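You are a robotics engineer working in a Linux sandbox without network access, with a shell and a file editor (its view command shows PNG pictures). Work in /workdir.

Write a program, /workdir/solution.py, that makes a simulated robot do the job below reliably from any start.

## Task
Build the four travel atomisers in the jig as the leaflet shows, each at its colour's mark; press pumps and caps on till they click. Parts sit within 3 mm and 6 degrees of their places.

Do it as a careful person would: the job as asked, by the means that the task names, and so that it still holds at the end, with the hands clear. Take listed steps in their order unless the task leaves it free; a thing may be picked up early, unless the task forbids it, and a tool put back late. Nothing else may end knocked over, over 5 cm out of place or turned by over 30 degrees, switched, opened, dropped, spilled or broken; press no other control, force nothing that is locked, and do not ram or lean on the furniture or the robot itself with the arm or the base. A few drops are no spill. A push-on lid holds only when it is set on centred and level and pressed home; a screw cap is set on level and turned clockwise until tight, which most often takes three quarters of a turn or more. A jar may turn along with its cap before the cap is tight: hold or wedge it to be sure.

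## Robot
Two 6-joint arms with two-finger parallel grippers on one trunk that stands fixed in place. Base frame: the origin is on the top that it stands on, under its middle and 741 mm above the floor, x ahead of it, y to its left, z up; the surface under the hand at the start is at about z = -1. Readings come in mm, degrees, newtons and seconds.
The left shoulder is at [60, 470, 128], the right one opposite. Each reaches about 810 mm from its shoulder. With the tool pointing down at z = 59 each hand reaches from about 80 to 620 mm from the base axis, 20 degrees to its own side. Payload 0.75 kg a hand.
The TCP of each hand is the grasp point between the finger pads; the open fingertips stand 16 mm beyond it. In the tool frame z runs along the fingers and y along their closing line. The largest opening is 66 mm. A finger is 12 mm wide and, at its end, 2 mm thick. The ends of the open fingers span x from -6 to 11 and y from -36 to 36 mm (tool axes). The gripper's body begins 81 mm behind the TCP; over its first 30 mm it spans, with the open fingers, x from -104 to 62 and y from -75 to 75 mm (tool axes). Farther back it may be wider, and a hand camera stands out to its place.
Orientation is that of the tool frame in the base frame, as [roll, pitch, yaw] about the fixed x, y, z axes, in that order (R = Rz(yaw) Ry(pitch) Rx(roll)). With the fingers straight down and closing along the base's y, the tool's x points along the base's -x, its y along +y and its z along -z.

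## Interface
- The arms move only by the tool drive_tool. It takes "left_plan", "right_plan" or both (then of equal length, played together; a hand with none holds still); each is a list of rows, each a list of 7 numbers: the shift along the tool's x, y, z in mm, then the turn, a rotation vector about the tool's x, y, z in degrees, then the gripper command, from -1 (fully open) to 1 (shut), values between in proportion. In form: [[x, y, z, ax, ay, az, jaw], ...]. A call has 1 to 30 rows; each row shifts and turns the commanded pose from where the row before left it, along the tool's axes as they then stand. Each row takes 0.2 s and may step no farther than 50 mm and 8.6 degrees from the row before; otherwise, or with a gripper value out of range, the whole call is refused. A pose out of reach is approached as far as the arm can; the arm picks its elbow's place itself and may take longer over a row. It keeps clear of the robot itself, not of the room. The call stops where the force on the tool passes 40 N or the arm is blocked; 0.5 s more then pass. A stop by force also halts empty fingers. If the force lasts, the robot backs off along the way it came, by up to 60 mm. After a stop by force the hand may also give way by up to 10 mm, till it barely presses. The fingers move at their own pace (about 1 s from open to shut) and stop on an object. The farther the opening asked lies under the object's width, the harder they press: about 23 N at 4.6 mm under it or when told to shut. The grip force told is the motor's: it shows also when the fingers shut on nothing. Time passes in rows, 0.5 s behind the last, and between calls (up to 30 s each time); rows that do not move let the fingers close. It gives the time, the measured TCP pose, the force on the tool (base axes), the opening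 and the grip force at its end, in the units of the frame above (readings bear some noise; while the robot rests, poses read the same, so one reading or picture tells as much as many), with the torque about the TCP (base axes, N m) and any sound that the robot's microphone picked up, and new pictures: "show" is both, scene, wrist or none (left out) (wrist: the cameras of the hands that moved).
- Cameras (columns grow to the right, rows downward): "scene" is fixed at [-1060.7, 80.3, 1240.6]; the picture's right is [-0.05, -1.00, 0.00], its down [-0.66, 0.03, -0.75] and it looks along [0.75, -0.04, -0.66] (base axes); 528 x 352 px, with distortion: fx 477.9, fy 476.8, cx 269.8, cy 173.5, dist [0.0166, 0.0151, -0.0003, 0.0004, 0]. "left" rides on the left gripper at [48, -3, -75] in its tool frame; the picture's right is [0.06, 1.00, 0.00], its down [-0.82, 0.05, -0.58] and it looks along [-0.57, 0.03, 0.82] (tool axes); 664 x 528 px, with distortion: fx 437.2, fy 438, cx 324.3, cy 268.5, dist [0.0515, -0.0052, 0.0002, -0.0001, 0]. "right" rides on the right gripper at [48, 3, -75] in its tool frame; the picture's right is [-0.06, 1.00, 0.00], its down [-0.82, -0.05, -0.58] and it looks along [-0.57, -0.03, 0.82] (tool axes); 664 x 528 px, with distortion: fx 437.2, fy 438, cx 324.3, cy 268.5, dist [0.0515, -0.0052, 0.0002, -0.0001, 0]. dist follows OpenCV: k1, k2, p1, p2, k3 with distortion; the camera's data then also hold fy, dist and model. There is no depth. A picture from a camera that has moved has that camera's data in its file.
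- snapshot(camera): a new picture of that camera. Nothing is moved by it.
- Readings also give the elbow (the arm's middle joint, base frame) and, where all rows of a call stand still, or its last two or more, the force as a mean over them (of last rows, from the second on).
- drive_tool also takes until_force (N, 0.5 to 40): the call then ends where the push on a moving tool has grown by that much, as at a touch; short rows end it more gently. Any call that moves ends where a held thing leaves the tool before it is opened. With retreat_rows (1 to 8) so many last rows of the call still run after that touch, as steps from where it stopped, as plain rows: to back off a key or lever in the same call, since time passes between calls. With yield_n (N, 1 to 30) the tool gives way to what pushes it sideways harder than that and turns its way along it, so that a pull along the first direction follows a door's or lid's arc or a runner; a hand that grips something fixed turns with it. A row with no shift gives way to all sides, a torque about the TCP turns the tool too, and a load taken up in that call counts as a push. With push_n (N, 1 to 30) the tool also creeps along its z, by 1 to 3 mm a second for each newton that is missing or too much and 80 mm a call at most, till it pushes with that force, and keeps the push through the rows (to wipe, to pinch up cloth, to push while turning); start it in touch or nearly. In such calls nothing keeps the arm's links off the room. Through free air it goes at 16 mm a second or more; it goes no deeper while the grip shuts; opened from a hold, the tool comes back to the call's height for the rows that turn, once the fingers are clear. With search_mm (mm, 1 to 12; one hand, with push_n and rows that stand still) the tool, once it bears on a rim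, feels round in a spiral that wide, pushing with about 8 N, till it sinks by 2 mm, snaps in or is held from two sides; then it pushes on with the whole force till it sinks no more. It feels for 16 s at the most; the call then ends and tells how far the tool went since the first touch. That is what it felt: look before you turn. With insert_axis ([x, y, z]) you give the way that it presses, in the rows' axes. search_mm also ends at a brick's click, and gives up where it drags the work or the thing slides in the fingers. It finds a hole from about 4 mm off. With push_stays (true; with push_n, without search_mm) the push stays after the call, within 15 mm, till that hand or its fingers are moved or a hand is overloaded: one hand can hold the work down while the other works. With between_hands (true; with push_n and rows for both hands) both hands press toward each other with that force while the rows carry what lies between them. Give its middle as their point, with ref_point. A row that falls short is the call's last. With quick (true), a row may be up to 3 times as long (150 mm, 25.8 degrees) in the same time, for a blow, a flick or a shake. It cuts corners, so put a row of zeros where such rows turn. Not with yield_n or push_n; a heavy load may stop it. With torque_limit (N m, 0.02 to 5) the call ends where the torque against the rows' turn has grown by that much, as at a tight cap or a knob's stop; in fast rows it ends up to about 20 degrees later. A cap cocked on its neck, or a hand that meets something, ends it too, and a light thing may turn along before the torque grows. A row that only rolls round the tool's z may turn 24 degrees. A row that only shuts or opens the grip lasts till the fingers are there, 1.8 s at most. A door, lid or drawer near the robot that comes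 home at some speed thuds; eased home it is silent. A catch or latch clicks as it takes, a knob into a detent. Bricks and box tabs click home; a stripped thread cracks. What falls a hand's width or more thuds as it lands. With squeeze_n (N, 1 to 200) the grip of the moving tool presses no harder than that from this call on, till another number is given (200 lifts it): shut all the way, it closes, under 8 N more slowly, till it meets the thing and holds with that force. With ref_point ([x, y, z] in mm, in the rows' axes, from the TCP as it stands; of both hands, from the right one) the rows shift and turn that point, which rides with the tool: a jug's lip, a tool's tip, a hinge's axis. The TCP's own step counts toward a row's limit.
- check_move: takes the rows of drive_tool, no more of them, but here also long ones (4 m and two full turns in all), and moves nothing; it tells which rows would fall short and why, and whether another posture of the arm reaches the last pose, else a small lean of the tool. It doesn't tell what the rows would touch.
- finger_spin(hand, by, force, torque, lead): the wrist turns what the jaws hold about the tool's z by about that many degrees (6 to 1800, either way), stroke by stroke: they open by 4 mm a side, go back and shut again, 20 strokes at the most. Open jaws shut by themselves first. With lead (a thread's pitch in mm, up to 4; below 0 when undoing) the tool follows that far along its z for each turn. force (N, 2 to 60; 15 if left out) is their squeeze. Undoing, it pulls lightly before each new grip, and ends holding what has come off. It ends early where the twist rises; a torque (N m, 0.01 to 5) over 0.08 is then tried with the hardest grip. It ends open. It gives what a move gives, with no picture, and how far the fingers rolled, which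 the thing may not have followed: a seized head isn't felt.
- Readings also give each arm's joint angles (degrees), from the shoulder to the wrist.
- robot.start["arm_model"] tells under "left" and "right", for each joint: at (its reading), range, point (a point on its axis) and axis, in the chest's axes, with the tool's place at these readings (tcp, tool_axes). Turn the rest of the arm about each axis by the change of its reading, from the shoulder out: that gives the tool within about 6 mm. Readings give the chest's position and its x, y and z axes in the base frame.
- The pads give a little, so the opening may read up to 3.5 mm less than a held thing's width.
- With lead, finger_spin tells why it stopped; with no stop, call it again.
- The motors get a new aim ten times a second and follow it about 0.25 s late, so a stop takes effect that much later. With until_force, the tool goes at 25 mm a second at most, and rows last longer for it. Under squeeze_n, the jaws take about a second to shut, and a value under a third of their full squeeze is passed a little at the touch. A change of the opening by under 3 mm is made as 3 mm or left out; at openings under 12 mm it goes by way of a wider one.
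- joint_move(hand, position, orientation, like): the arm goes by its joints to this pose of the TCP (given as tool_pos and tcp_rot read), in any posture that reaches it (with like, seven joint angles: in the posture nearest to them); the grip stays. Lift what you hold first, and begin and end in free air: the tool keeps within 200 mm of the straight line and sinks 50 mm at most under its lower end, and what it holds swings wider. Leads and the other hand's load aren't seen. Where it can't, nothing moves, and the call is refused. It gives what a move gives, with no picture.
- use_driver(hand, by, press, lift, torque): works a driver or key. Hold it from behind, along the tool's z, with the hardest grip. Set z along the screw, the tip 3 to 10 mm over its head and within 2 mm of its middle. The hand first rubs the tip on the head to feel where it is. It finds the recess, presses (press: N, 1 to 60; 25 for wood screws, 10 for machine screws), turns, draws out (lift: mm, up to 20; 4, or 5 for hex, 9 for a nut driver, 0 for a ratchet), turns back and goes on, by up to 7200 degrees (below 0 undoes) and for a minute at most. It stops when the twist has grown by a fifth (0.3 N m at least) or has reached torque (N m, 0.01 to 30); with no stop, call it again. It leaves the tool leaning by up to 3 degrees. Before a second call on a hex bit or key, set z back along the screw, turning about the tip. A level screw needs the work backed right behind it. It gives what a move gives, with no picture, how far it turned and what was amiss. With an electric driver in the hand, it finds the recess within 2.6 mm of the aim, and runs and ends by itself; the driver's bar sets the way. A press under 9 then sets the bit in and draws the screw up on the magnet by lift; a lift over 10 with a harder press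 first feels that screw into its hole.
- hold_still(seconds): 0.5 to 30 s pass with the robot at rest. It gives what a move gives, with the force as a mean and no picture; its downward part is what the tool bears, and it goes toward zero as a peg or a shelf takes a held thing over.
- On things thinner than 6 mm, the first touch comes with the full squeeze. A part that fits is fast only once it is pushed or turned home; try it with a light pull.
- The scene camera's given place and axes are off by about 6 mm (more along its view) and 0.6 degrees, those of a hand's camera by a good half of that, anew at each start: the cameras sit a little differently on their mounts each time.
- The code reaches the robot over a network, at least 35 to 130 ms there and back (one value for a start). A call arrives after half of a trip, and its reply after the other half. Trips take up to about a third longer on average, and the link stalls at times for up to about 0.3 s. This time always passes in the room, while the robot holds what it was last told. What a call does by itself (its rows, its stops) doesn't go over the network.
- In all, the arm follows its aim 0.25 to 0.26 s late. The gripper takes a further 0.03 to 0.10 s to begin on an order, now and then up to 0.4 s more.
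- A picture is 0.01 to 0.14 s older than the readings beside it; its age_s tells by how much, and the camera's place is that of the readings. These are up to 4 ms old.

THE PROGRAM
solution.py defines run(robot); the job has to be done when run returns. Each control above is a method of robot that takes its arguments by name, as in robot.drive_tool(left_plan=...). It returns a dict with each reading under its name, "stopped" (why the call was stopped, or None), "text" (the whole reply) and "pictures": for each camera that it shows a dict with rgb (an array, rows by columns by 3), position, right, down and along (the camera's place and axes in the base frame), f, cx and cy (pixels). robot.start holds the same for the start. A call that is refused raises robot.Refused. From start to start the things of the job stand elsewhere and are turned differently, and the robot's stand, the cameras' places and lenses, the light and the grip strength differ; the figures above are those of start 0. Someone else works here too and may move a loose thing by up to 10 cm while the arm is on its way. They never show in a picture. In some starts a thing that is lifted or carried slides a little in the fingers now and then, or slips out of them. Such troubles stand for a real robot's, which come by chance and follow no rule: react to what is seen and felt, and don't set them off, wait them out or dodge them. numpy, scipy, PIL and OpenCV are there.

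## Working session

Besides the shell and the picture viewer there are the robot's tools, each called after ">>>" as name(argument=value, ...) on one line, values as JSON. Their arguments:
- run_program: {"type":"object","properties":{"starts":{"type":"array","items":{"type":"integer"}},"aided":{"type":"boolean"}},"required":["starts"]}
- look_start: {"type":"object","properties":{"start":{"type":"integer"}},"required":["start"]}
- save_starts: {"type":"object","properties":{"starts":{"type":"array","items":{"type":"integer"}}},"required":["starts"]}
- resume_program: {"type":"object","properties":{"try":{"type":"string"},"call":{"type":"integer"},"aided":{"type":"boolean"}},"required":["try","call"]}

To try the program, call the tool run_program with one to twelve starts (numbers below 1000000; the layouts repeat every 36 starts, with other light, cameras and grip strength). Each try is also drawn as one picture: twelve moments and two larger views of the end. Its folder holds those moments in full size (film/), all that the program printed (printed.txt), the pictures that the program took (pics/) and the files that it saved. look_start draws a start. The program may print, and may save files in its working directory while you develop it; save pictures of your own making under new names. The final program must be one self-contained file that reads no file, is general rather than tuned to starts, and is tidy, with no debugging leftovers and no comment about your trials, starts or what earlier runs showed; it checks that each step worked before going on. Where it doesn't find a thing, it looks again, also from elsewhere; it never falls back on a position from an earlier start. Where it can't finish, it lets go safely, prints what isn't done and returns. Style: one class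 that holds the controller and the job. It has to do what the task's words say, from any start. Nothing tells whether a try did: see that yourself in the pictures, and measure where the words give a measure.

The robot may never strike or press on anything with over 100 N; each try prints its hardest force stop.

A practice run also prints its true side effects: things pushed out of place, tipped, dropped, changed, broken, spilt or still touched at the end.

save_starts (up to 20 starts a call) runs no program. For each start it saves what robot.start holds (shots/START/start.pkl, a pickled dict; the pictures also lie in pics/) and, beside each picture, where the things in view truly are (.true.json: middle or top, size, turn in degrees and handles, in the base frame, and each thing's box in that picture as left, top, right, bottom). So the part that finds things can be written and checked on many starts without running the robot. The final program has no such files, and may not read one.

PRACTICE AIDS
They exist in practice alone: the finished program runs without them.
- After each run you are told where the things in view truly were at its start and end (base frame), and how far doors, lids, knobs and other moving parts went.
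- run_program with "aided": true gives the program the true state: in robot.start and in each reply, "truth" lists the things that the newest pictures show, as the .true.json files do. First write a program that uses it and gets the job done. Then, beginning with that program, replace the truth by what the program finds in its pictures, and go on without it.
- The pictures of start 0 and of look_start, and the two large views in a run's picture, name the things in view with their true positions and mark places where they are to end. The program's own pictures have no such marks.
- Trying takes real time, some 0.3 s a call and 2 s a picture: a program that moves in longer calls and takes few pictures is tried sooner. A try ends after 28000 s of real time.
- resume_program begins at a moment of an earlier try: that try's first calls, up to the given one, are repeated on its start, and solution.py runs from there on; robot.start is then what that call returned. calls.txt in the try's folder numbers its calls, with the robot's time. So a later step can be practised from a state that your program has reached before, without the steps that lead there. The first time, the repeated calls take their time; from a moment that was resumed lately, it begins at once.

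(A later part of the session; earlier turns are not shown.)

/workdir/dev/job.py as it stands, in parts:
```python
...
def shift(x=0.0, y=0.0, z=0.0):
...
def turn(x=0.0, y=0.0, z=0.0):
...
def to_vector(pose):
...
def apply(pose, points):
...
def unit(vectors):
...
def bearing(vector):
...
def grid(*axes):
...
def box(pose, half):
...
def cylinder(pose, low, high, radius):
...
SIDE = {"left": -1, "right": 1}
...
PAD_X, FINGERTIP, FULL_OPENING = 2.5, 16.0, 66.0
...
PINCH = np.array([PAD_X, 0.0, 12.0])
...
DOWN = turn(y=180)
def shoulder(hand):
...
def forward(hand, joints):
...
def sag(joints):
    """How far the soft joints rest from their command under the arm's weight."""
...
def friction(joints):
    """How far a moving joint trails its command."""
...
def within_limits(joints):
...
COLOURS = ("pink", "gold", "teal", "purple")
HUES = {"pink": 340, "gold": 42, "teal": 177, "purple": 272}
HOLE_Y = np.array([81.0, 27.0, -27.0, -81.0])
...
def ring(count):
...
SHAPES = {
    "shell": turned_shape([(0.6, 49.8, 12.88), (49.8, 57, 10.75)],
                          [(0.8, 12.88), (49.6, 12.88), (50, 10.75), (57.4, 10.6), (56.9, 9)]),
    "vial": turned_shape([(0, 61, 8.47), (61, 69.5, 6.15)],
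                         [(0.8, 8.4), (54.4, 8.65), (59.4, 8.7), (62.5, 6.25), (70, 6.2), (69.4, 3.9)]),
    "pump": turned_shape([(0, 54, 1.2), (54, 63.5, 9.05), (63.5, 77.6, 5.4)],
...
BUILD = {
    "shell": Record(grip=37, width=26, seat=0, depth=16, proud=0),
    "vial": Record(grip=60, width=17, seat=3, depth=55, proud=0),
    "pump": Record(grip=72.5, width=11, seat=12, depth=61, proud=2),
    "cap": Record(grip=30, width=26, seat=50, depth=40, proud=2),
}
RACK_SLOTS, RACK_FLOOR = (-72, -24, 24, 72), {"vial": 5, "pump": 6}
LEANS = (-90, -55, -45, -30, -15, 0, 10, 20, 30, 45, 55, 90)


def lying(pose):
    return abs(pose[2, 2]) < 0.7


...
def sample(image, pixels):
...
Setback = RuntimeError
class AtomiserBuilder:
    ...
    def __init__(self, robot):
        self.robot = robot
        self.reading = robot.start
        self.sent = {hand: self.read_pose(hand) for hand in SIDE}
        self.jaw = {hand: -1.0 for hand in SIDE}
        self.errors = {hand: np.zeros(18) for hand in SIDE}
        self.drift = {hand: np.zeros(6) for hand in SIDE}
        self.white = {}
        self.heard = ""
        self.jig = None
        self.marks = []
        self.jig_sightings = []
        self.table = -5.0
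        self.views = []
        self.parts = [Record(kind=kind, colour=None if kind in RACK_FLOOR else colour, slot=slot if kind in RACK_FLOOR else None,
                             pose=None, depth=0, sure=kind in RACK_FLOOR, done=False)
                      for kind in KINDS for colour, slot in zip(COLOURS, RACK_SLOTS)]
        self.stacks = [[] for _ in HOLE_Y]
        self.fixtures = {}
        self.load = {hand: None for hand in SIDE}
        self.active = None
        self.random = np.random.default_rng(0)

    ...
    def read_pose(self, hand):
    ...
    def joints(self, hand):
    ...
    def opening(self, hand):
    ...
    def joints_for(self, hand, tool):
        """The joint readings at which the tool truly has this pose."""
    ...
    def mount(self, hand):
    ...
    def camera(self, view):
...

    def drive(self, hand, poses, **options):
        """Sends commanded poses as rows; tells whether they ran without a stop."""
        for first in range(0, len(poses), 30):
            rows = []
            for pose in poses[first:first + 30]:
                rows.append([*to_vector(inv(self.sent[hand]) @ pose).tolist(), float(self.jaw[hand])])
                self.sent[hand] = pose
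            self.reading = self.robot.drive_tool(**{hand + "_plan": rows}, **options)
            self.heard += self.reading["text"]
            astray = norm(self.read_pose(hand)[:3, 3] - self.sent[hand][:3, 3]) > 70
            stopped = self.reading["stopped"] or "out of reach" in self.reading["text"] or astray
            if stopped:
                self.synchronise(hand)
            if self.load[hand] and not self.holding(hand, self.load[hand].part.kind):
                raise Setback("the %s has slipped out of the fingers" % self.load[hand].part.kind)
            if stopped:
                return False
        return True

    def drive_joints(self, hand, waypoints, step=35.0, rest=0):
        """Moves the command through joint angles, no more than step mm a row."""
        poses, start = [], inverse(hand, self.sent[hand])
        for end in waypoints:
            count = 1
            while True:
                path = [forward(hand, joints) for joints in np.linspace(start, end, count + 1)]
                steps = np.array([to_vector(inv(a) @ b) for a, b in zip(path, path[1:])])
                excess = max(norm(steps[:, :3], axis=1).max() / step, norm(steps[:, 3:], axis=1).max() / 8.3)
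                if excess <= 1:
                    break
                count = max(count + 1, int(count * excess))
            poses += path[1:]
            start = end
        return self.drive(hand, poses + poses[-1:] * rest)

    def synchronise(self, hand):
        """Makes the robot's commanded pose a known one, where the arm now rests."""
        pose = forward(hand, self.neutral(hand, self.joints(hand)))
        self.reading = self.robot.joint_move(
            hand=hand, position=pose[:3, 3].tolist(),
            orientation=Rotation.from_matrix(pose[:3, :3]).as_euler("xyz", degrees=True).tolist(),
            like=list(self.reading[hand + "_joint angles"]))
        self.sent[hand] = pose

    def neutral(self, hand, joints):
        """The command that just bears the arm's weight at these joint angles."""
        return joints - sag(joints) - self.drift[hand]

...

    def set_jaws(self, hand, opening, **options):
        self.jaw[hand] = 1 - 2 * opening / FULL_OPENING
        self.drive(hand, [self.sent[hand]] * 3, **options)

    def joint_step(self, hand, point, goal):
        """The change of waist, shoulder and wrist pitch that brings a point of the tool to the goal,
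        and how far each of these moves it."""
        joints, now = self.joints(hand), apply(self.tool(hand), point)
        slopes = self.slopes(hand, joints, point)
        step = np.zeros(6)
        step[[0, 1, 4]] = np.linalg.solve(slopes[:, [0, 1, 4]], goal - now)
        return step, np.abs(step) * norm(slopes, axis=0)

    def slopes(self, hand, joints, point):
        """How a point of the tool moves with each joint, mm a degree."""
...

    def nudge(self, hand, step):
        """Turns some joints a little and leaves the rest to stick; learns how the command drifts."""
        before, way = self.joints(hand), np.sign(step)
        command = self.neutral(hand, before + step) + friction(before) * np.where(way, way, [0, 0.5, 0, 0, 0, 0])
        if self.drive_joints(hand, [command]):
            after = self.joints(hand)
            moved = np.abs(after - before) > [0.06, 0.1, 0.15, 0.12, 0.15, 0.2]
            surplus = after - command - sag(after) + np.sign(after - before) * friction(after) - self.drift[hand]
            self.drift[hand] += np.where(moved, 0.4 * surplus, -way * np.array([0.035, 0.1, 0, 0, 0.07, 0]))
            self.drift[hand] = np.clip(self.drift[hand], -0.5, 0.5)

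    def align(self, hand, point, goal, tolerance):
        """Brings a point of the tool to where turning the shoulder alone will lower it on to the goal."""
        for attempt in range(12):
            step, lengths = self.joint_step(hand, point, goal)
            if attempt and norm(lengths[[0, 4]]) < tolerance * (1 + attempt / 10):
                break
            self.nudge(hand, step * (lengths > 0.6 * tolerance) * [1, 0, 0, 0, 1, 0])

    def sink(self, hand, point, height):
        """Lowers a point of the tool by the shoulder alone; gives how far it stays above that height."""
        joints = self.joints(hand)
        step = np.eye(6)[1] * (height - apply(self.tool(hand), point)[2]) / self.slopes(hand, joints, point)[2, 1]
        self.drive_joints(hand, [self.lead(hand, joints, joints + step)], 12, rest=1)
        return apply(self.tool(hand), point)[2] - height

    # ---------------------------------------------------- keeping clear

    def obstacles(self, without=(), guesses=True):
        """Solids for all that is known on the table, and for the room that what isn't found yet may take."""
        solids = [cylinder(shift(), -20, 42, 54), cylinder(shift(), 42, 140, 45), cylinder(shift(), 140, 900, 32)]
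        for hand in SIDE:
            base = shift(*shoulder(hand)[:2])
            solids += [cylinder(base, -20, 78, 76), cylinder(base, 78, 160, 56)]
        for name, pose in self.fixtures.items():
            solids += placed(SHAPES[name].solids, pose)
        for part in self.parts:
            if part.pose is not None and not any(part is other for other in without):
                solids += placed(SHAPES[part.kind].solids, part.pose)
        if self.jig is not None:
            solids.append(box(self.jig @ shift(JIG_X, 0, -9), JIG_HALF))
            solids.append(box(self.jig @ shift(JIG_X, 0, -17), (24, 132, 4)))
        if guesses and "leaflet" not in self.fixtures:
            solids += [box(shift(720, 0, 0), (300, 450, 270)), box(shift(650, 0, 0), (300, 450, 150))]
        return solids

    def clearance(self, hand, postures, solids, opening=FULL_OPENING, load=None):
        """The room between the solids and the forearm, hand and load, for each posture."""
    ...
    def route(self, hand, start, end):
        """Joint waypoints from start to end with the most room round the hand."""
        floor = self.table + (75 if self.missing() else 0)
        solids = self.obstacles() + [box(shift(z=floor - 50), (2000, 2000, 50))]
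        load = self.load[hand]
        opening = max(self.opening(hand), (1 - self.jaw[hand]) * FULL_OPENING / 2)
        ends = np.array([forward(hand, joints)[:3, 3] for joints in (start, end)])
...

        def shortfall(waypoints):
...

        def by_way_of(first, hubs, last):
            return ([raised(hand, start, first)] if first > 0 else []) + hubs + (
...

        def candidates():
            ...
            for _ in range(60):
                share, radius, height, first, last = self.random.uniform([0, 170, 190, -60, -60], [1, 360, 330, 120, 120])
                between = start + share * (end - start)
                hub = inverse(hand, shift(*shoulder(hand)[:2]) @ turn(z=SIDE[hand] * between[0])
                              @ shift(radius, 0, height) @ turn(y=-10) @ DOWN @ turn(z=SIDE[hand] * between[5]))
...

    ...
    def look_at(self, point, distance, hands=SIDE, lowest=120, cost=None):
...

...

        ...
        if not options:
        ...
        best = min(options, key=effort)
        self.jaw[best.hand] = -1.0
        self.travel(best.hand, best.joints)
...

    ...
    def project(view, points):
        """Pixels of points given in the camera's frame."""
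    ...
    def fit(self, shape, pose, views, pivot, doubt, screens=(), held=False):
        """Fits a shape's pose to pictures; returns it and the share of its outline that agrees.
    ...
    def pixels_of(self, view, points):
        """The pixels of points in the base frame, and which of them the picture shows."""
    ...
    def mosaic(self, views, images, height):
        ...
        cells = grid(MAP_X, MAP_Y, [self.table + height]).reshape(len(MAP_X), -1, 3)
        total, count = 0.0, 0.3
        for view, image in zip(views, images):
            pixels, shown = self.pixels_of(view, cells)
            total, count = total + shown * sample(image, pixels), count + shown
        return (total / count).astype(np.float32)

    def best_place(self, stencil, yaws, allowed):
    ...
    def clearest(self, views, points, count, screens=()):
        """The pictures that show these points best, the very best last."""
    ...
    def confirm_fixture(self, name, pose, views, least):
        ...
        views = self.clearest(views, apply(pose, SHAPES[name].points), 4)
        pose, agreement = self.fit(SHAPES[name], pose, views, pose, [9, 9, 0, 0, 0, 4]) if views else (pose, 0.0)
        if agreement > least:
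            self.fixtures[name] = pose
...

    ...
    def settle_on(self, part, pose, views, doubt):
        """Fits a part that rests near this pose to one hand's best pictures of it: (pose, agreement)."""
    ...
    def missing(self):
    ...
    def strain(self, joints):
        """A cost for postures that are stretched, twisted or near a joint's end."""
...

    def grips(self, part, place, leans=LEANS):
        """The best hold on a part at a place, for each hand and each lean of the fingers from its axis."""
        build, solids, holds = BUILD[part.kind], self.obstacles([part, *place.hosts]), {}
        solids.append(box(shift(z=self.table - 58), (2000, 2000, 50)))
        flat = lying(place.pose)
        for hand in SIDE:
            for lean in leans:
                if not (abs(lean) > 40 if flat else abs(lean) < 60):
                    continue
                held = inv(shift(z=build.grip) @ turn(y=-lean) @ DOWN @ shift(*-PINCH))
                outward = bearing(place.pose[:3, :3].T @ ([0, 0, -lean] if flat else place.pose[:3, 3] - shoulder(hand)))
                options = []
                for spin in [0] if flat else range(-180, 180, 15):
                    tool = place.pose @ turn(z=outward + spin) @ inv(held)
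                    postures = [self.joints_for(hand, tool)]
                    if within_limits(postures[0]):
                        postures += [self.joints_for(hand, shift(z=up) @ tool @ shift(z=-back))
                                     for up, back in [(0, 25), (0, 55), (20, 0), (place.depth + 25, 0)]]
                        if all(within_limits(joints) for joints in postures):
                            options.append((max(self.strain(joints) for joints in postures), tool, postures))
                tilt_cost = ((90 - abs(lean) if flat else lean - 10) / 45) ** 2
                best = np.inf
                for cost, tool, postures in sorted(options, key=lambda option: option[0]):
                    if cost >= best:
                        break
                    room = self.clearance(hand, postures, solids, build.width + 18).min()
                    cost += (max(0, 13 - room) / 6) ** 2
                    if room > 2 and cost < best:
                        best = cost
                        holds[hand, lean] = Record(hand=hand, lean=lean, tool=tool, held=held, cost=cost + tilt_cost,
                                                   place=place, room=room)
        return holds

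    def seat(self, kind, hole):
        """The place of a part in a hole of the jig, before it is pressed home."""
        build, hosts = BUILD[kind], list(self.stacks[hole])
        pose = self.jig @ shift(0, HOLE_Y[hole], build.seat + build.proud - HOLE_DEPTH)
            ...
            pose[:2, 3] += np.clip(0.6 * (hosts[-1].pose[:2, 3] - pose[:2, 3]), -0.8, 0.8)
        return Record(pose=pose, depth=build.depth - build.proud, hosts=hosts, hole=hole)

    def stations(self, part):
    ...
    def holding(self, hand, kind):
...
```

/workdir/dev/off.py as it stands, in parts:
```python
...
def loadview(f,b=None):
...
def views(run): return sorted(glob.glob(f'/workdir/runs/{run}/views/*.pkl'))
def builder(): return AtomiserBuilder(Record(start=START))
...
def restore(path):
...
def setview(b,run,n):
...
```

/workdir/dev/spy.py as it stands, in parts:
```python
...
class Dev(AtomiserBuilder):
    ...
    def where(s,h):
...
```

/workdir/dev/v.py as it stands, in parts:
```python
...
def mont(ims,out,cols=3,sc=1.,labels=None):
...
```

```bash
cd /workdir; awk -F/ '$1>=488 && $1<=513' runs/026_start12/log.txt | cut -c1-160;  awk -F/ '$1>=105 && $1<=136' runs/026_start3/log.txt | cut -c1-160; grep -m1 PLAN runs/026_start3/log.txt; cd dev; cat > t1.py <<'E'
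from off import *
ims=[]
for run,pts,rng in (('026_start0',[(167,-27),(259,254)],range(230,290)),('026_start6',[(365,132),(110,65)],range(220,280))):
  b=builder();V=[loadview(views(run)[i],b) for i in rng]
  for p in pts:
    P=np.array([[*p,8]])+30*ring(8)
    for v in b.clearest(V,P,2):
        c=b.pixels_of(v,P)[0].mean(0);ims.append(cv2.getRectSubPix(v.rgb,(170,170),tuple(c)))
mont(ims,'/tmp/a.png',8)
E
python t1.py
```

```text
488/709   see v114 pink cap True 0.89 [ 2.3 -0.7 -1.4] [ 493.9 -333.2   -0.3]/90 T[494, -332, 6]/90
488/709 PLAN pink cap right -45 cost 2.1 2.0 room 10 17 to None [ 410. -150.] 0 [ 36  29 102 -52  59 122] [23 39 79 45 80 56]
490/713   see v115 pink cap True 0.94 [-0.4 -1.   0.3] [ 493.5 -334.2   -0.1]/90 T[494, -332, 6]/90
492/716   see v116 pink cap True 0.94 [-0.3  0.4  0.3] [ 493.1 -333.9    0.2]/90 T[494, -332, 6]/90
495/720      align n1 0.1 sink 5.3 
496/720       sink 5.9 
497/722       sink 5.2 
500/725   hand v117 0.88 [ 0.2 -0.1  1.1 -0.1  0.5] 24.7 [ 494.5 -331.4   27.3]/90 T[496, -330, 33]/90
504/733   hand v118 0.93 [-0.7 -0.1 -5.8 -0.2 -2.5] 24.7 [ 409.2 -148.6   34.2]/3 T[412, -149, 45]/2
506/735       sink 5.2 [-1.5 -0.4  3.2 -0.1  0.2] F[-6. -4.  4.] T[412, -150, 27]/2
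510/740   see v119 pink cap False 0.35 [0. 0. 0.] [ 410.  -150.    13.1]/0 T[401, -129, 6]/90
510/740 SEARCH pink cap [ 410.  -150.    -8.9]
512/742   found [ 399.4 -130.4    2.3]/90 T[401, -129, 6]/90
106/203   hand v41 0.78 [ 0.   0.3  0.2  0.1 -0.3] 24.9 [439.1 416.9  47.8]/0 T[441, 413, 48]/0
110/211   hand v42 0.66 [-0.1 -0.  -0.2  0.   0.4] 24.9 [250.2 -80.6  71.2]/0 T[246, -82, 71]/0
116/217      align n4 1.0 sink 0.5 [ 0.1 -1.2 14.5 -9.3  0.4] F[-5. 19. -0.] T[247, -77, 44]/9
119/221   INSERT False [ 5.  -1.7 15.9 -0.5 -1.3] F[ 2. -6. 13.] T[247, -83, 46]/3
121/224   hand v43 0.69 [-3.5  0.5  0.4  0.7  4.8] 24.9 [250.8 -83.5  67.3]/3 T[247, -85, 67]/3
124/227      align n1 0.7 sink 0.7 [-0.6 -1.7 14.7 -9.2  1. ] F[-6. 19.  0.] T[247, -78, 44]/9
127/231   INSERT False [ 6.6 -0.7 15.5 -0.4 -1.4] F[ 2. -6. 11.] T[248, -84, 46]/8
129/233   hand v44 0.63 [-4.3 -0.1 -0.   0.1  9.2] 24.8 [253.4 -87.   67.6]/8 T[248, -86, 68]/8
132/237      align n1 0.6 sink 0.8 [ 1.7 -2.4 14.8 -8.9  0.6] F[-2. 10.  4.] T[246, -79, 45]/9
135/241   INSERT False [ 5.2 -1.7 15.6 -0.5 -1.5] F[ 1. -3. 10.] T[246, -83, 46]/2
93/169 PLAN purple shell left 20 cost 0.0 0.2 room 41 13 to 3 [248.9 -78.5] 0 [  8   4 125   0  29   1] [ 75  38  68 -13  56  41]
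```

View /tmp/a.png

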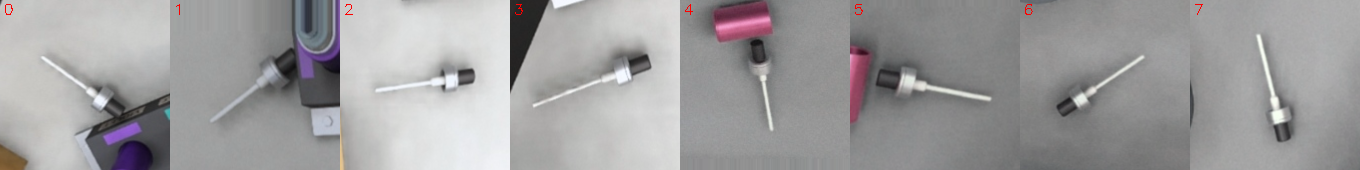

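```bash
cd /workdir && cp dev/job.py dev/job_026.py && cat > dev/ed.py <<'E'
# tiny editing helpers
F='/workdir/dev/job.py'
S=[open(F).read()]
def rep(a,b):
    assert S[0].count(a)==1,(S[0].count(a),a[:80]);S[0]=S[0].replace(a,b)
def between(a,z,b):
    assert S[0].count(a)==1,(S[0].count(a),a);i=S[0].index(a);j=S[0].index(z,i+1) if z else len(S[0]);S[0]=S[0][:i]+b+S[0][j:]
def save(): compile(S[0],F,'exec');open(F,'w').write(S[0])
E
cd dev && python - <<'E'
from ed import *
rep('''        self.jaw = {hand: -1.0 for hand in SIDE}
''','''        self.adrift = set()
        self.jaw = {hand: FULL_OPENING for hand in SIDE}
''')
between('''        self.parts = [Record(kind=kind, colour=None''','''        self.stacks = [[]''','''        self.parts = [Record(kind=kind, colour=TINTS.get(kind, colour), slot=slot if kind in RACK_FLOOR else None,
                             pose=None, depth=0, sure=False, done=False, misses=0)
                      for kind in KINDS for colour, slot in zip(COLOURS, RACK_SLOTS)]
''')
between('''    def drive(self, hand, poses''','''    def drive_joints''','''    def drive(self, hand, poses, **options):
        """Sends commanded poses as rows; tells whether they ran without a stop."""
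        jaw = float(1 - 2 * self.jaw[hand] / FULL_OPENING)
        for first in range(0, len(poses), 30):
            path = [self.sent[hand], *poses[first:first + 30]]
            rows = [[*to_vector(inv(a) @ b).tolist(), jaw] for a, b in zip(path, path[1:])]
            self.reading = self.robot.drive_tool(**{hand + "_plan": rows}, **options)
            self.sent[hand] = path[-1]
            self.heard += self.reading["text"]
            astray = norm(self.read_pose(hand)[:3, 3] - self.sent[hand][:3, 3]) > 70
            stopped = self.reading["stopped"] or "out of reach" in self.reading["text"] or astray
            if stopped or hand in self.adrift:
                self.synchronise(hand)
            if self.load[hand] and not self.holding(hand, self.load[hand].part.kind):
                raise Setback("the %s has slipped out of the fingers" % self.load[hand].part.kind)
            if stopped:
                return False
        return True

''')
between('''        pose = forward(hand, self.neutral(hand, self.joints(hand)))''','''    def neutral''','''        pose = self.sent[hand] = forward(hand, self.neutral(hand, self.joints(hand)))
        try:
            self.reading = self.robot.joint_move(
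                hand=hand, position=pose[:3, 3].tolist(),
                orientation=Rotation.from_matrix(pose[:3, :3]).as_euler("xyz", degrees=True).tolist(),
                like=list(self.reading[hand + "_joint angles"]))
            self.adrift.discard(hand)
        except self.robot.Refused:
            self.adrift.add(hand)

''')
between('''    def set_jaws(''','''    def joint_step''','''    def set_jaws(self, hand, opening):
        self.jaw[hand] = opening
        self.drive(hand, [self.sent[hand]] * 3)

''')
between('''    def nudge(''','''    def align''','''    def nudge(self, hand, step):
        """Turns some joints a little and leaves the rest to stick; learns how the command drifts."""
        before, way = self.joints(hand), np.sign(step)
        command = self.neutral(hand, before + step) + friction(before) * np.where(way, way, [0, 0.4, 0, 0, 0, 0])
        if self.drive_joints(hand, [command]):
            after = self.joints(hand)
            moved = np.abs(after - before) > [0.06, 0.1, 0.15, 0.12, 0.15, 0.2]
            surplus = after - command - sag(after) + np.sign(after - before) * friction(after) - self.drift[hand]
            self.drift[hand] += np.where(moved, 0.35 * np.clip(surplus, -0.4, 0.4), -way * [0.035, 0.15, 0, 0, 0.07, 0])
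            self.drift[hand] = np.clip(self.drift[hand], -0.6, 0.6)

''')
between('''    def sink(''','''    # ---------------------------------------------------- keeping''','''    def sink(self, hand, point, height):
        """Lowers a point of the tool by the shoulder alone, till it is at that height or something bears it;
        gives how far it stays above."""
        drift, stuck = self.drift[hand].copy(), 0
        gap = lowest = apply(self.tool(hand), point)[2] - height
        while gap > 1 and stuck < 3:
            rate = -self.slopes(hand, self.joints(hand), point)[2, 1]
            self.nudge(hand, np.eye(6)[1] * np.clip(gap / rate, 0.15 * (1 + stuck), 0.45))
            gap = apply(self.tool(hand), point)[2] - height
            stuck, lowest = 0 if gap < lowest - 0.7 else stuck + 1, min(gap, lowest)
        if stuck:
            self.drift[hand] = drift
        return gap

''')
rep('''[cylinder(base, -20, 78, 76), cylinder(base, 78, 160, 56)]''','''[cylinder(base, -20, 70, 80), cylinder(base, 70, 150, 104)]''')
between('''        floor = self.table + (75''','''        def by_way_of''','''        solids, load, opening = self.obstacles(), self.load[hand], max(self.opening(hand), self.jaw[hand])
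        unseen = [box(shift(z=self.table + (25 if self.missing() else -10)), (2000, 2000, 50))]
        ends = np.array([forward(hand, joints)[:2, 3] for joints in (start, end)])

        def shortfall(waypoints):
            path = np.vstack([np.linspace(a, b, int(np.abs((b - a) / [2, 2, 2, 4, 4, 8]).max()) + 2)
                              for a, b in zip([start] + waypoints, waypoints)])
            away = norm(np.array([forward(hand, joints)[:2, 3] for joints in path])[:, None] - ends, axis=-1)
            lacks = []
            for things, climb in [(solids, 0.15), (unseen, 1.0)]:
                room = self.clearance(hand, path, things, opening, load)
                lacks.append(np.minimum((room[[0, -1]] - 3 + climb * away).min(1), 25) - room)
            return np.max(lacks)

''')
rep('''                share, radius, height, first, last = self.random.uniform([0, 170, 190, -60, -60], [1, 360, 330, 120, 120])
                between = start + share * (end - start)
''','''                share, radius, height, first, last = self.random.uniform([0, 170, 190, -40, -40], [1, 400, 330, 120, 120])
                between = start + share * (end - start)
                between[0] = min(between[0], self.random.uniform(45, 110))
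''')
rep("self.jaw[best.hand] = -1.0","self.jaw[best.hand] = FULL_OPENING")
rep('''            pixels, shown = self.pixels_of(view, cells)
            total, count = total + shown * sample(image, pixels), count + shown
''','''            pixels, shown = self.pixels_of(view, cells)
            weight = shown * unit(self.camera(view)[:3, 3] - cells)[..., 2] ** 2
            total, count = total + weight * sample(image, pixels), count + weight
''')
rep("total, count = 0.0, 0.3","total, count = 0.0, 0.15")
rep('''        pose, agreement = self.fit(SHAPES[name], pose, views, pose, [9, 9, 0, 0, 0, 4]) if views else (pose, 0.0)
''','''        guesses = [pose @ shift(along) for along in (0, -16, 16) if views]
        pose, agreement = max((self.fit(SHAPES[name], guess, views, guess, [9, 9, 0, 0, 0, 4]) for guess in guesses),
                              key=lambda fit: fit[1], default=(pose, 0.0))
''')
rep('''HUES = {"pink": 340, "gold": 42, "teal": 177, "purple": 272}''','''TINTS = {"vial": "glass", "pump": "black"}
HUES = {"pink": 340, "gold": 42, "teal": 177, "purple": 272, "glass": 195}''')
rep('''LEANS = (-90, -55, -45, -30, -15, 0, 10, 20, 30, 45, 55, 90)''','''LEANS = (-130, -110, -90, -70, -55, -45, -30, -15, 0, 10, 20, 30, 45, 55, 70, 90, 110, 130)
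SPREAD = 14''')
between('''    def grips(''','''    def seat(''','''    def grips(self, part, place, leans=LEANS):
        """The best hold on a part at a place, for each hand and each lean of the fingers from its axis."""
        build, solids, holds = BUILD[part.kind], self.obstacles([part, *place.hosts]), {}
        solids.append(box(shift(z=self.table - 58), (2000, 2000, 50)))
        flat, slant = lying(place.pose), np.degrees(np.arccos(np.clip(place.pose[2, 2], -1, 1)))
        for hand in SIDE:
            for lean in leans:
                if abs(abs(lean) - slant) > 57:
                    continue
                held = inv(shift(z=build.grip) @ turn(y=-lean) @ DOWN @ shift(*-PINCH))
                outward = bearing(place.pose[:3, :3].T @ ([0, 0, -lean] if flat else place.pose[:3, 3] - shoulder(hand)))
                options = []
                for spin in range(-20, 21, 10) if flat else range(-180, 180, 15):
                    tool = place.pose @ turn(z=outward + spin) @ inv(held)
                    postures = [self.joints_for(hand, tool)]
                    if within_limits(postures[0]):
                        postures += [self.joints_for(hand, shift(z=up) @ tool @ shift(z=-back))
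                                     for up, back in [(0, 25), (0, 55), (20, 0), (place.depth + 25, 0)]]
                        if all(within_limits(joints) for joints in postures):
                            cost = max(self.strain(joints) for joints in postures) + flat * (spin / 12) ** 2
                            options.append((cost, tool, postures))
                lean_cost = ((abs(lean) - slant if slant > 45 else lean - 10) / 45) ** 2
                lean_cost += self.random.uniform(0, part.misses)
                best = np.inf
                for cost, tool, postures in sorted(options, key=lambda option: option[0]):
                    if cost >= best:
                        break
                    room = self.clearance(hand, postures, solids, build.width + SPREAD).min()
                    cost += (max(0, 13 - room) / 6) ** 2 + 3 * max(0, 3 - room)
                    if room > -2 and cost < best:
                        best = cost
                        holds[hand, lean] = Record(hand=hand, lean=lean, tool=tool, held=held, cost=cost + lean_cost,
                                                   place=place, room=room)
        return holds

''')
rep('''        return Record(pose=pose, depth=build.depth - build.proud, hosts=hosts, hole=hole)
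''','''        return place_at(pose, build.depth - build.proud, hosts, hole=hole)

    def slot(self, kind, slot):
        """The place of a vial or pump in its rack."""
        rack = kind + " rack"
        return place_at(self.fixtures[rack] @ shift(slot, 0, RACK_FLOOR[kind]),
                        SHAPES[rack].length - RACK_FLOOR[kind], slot=slot)
''')
rep('''def lying(pose):''','''def place_at(pose, depth=0, hosts=(), hole=None, slot=None):
    """Where a part rests: how deep it sits there, the parts under it, the jig's hole or the rack's slot."""
    return Record(pose=pose, depth=depth, hosts=hosts, hole=hole, slot=slot)


def lying(pose):''')
save()
E
grep -n "part.depth\|part.slot\|\.colour\|\.sure" job.py | cut -c1-60 | wc -l
```

```text
22
```

```bash
cd /workdir/dev; cat > t1.py <<'E'
from off import *
import re,collections
R=collections.defaultdict(list);H=collections.defaultdict(list)
for s in (0,3,4,6,12,13):
    run=f'026_start{s}';b=restore(run+'/ready')
    for n,f in enumerate(views(run),1):
        if n<39: continue
        v=setview(b,run,n)
        if v.tag=='look_in_hand':
            L=b.load[v.hand];k=L.part.kind
            if k in TINTS:
                px=b.project(v,apply(inv(b.mount(v.hand))@L.held,grid([0],[-3,0,3],[20,30,40]) if k=='vial' else grid([-5,5],[-1,1],[68,72,75])));px=px[sample(v.free,px)==255]
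                if len(px):
                    c=np.median(sample(v.rgb,px),(0,1)) if sample(v.rgb,px).ndim==3 else np.median(sample(v.rgb,px),0);H[k].append(cv2.cvtColor(c[None,None].astype(np.float32),cv2.COLOR_RGB2HSV)[0,0])
        if v.tag=='place':
            hole=int(np.argmin([norm(apply(b.jig,[0,y,70])-apply(b.tool(v.hand,v.joints),[0,0,62])) for y in HOLE_Y]));k=len(b.stacks[hole])
            if k>2: continue
            for kk,lab in((k,'present'),(k+1,'absent')):
                P=b.seat(KINDS[kk],hole).pose
                part=min([p for p in b.parts if p.kind==KINDS[kk] and p.pose is not None],key=lambda p:norm(p.pose[:3,3]-P[:3,3]))
                R[KINDS[kk],lab].append(b.settle_on(part,P,[v],2)[1])
        if v.tag=='pick':
            for k in TINTS:
                for sl in RACK_SLOTS:
                    P=b.slot(k,sl).pose
                    if norm(P[:2,3]-b.tool(v.hand,v.joints)[:2,3])<90:
                        part=[p for p in b.parts if p.kind==k and p.slot==sl]
                        a=b.settle_on(part[0] if part else Record(kind=k),P,[v],6)[1]
                        if a>0: R[k,'rack',bool(part)].append(a)
for k in sorted(R): print(k,len(R[k]),np.percentile(R[k],[0,10,50,90,100]))
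for k in H: print(k,np.percentile(H[k],[2,10,50,90,98],axis=0).T)
E
python t1.py
```

```text
('cap', 'absent') 16 [ 0.24  0.26  0.38  0.46  0.48]
('pump', 'absent') 24 [ 0.26  0.31  0.42  0.53  0.59]
('pump', 'present') 16 [ 0.79  0.8   0.84  0.87  0.89]
('pump', 'rack', False) 17 [ 0.07  0.09  0.13  0.2   0.29]
('pump', 'rack', True) 82 [ 0.68  0.76  0.83  0.9   0.94]
('shell', 'present') 24 [ 0.81  0.88  0.92  0.95  0.98]
('vial', 'absent') 24 [ 0.2   0.31  0.36  0.4   0.43]
('vial', 'present') 24 [ 0.58  0.61  0.7   0.81  0.86]
('vial', 'rack', False) 21 [ 0.06  0.09  0.12  0.16  0.21]
('vial', 'rack', True) 82 [ 0.61  0.71  0.79  0.85  0.9 ]
vial [[ 126.83  168.22  188.57  200.94  209.97]
 [   0.05    0.08    0.13    0.18    0.2 ]
 [  90.44   98.2   119.    135.6   154.24]]
pump [[   0.      0.      9.29   45.    345.28]
 [   0.      0.02    0.06    0.13    0.17]
 [  19.     21.85   29.75   44.25   55.49]]
```

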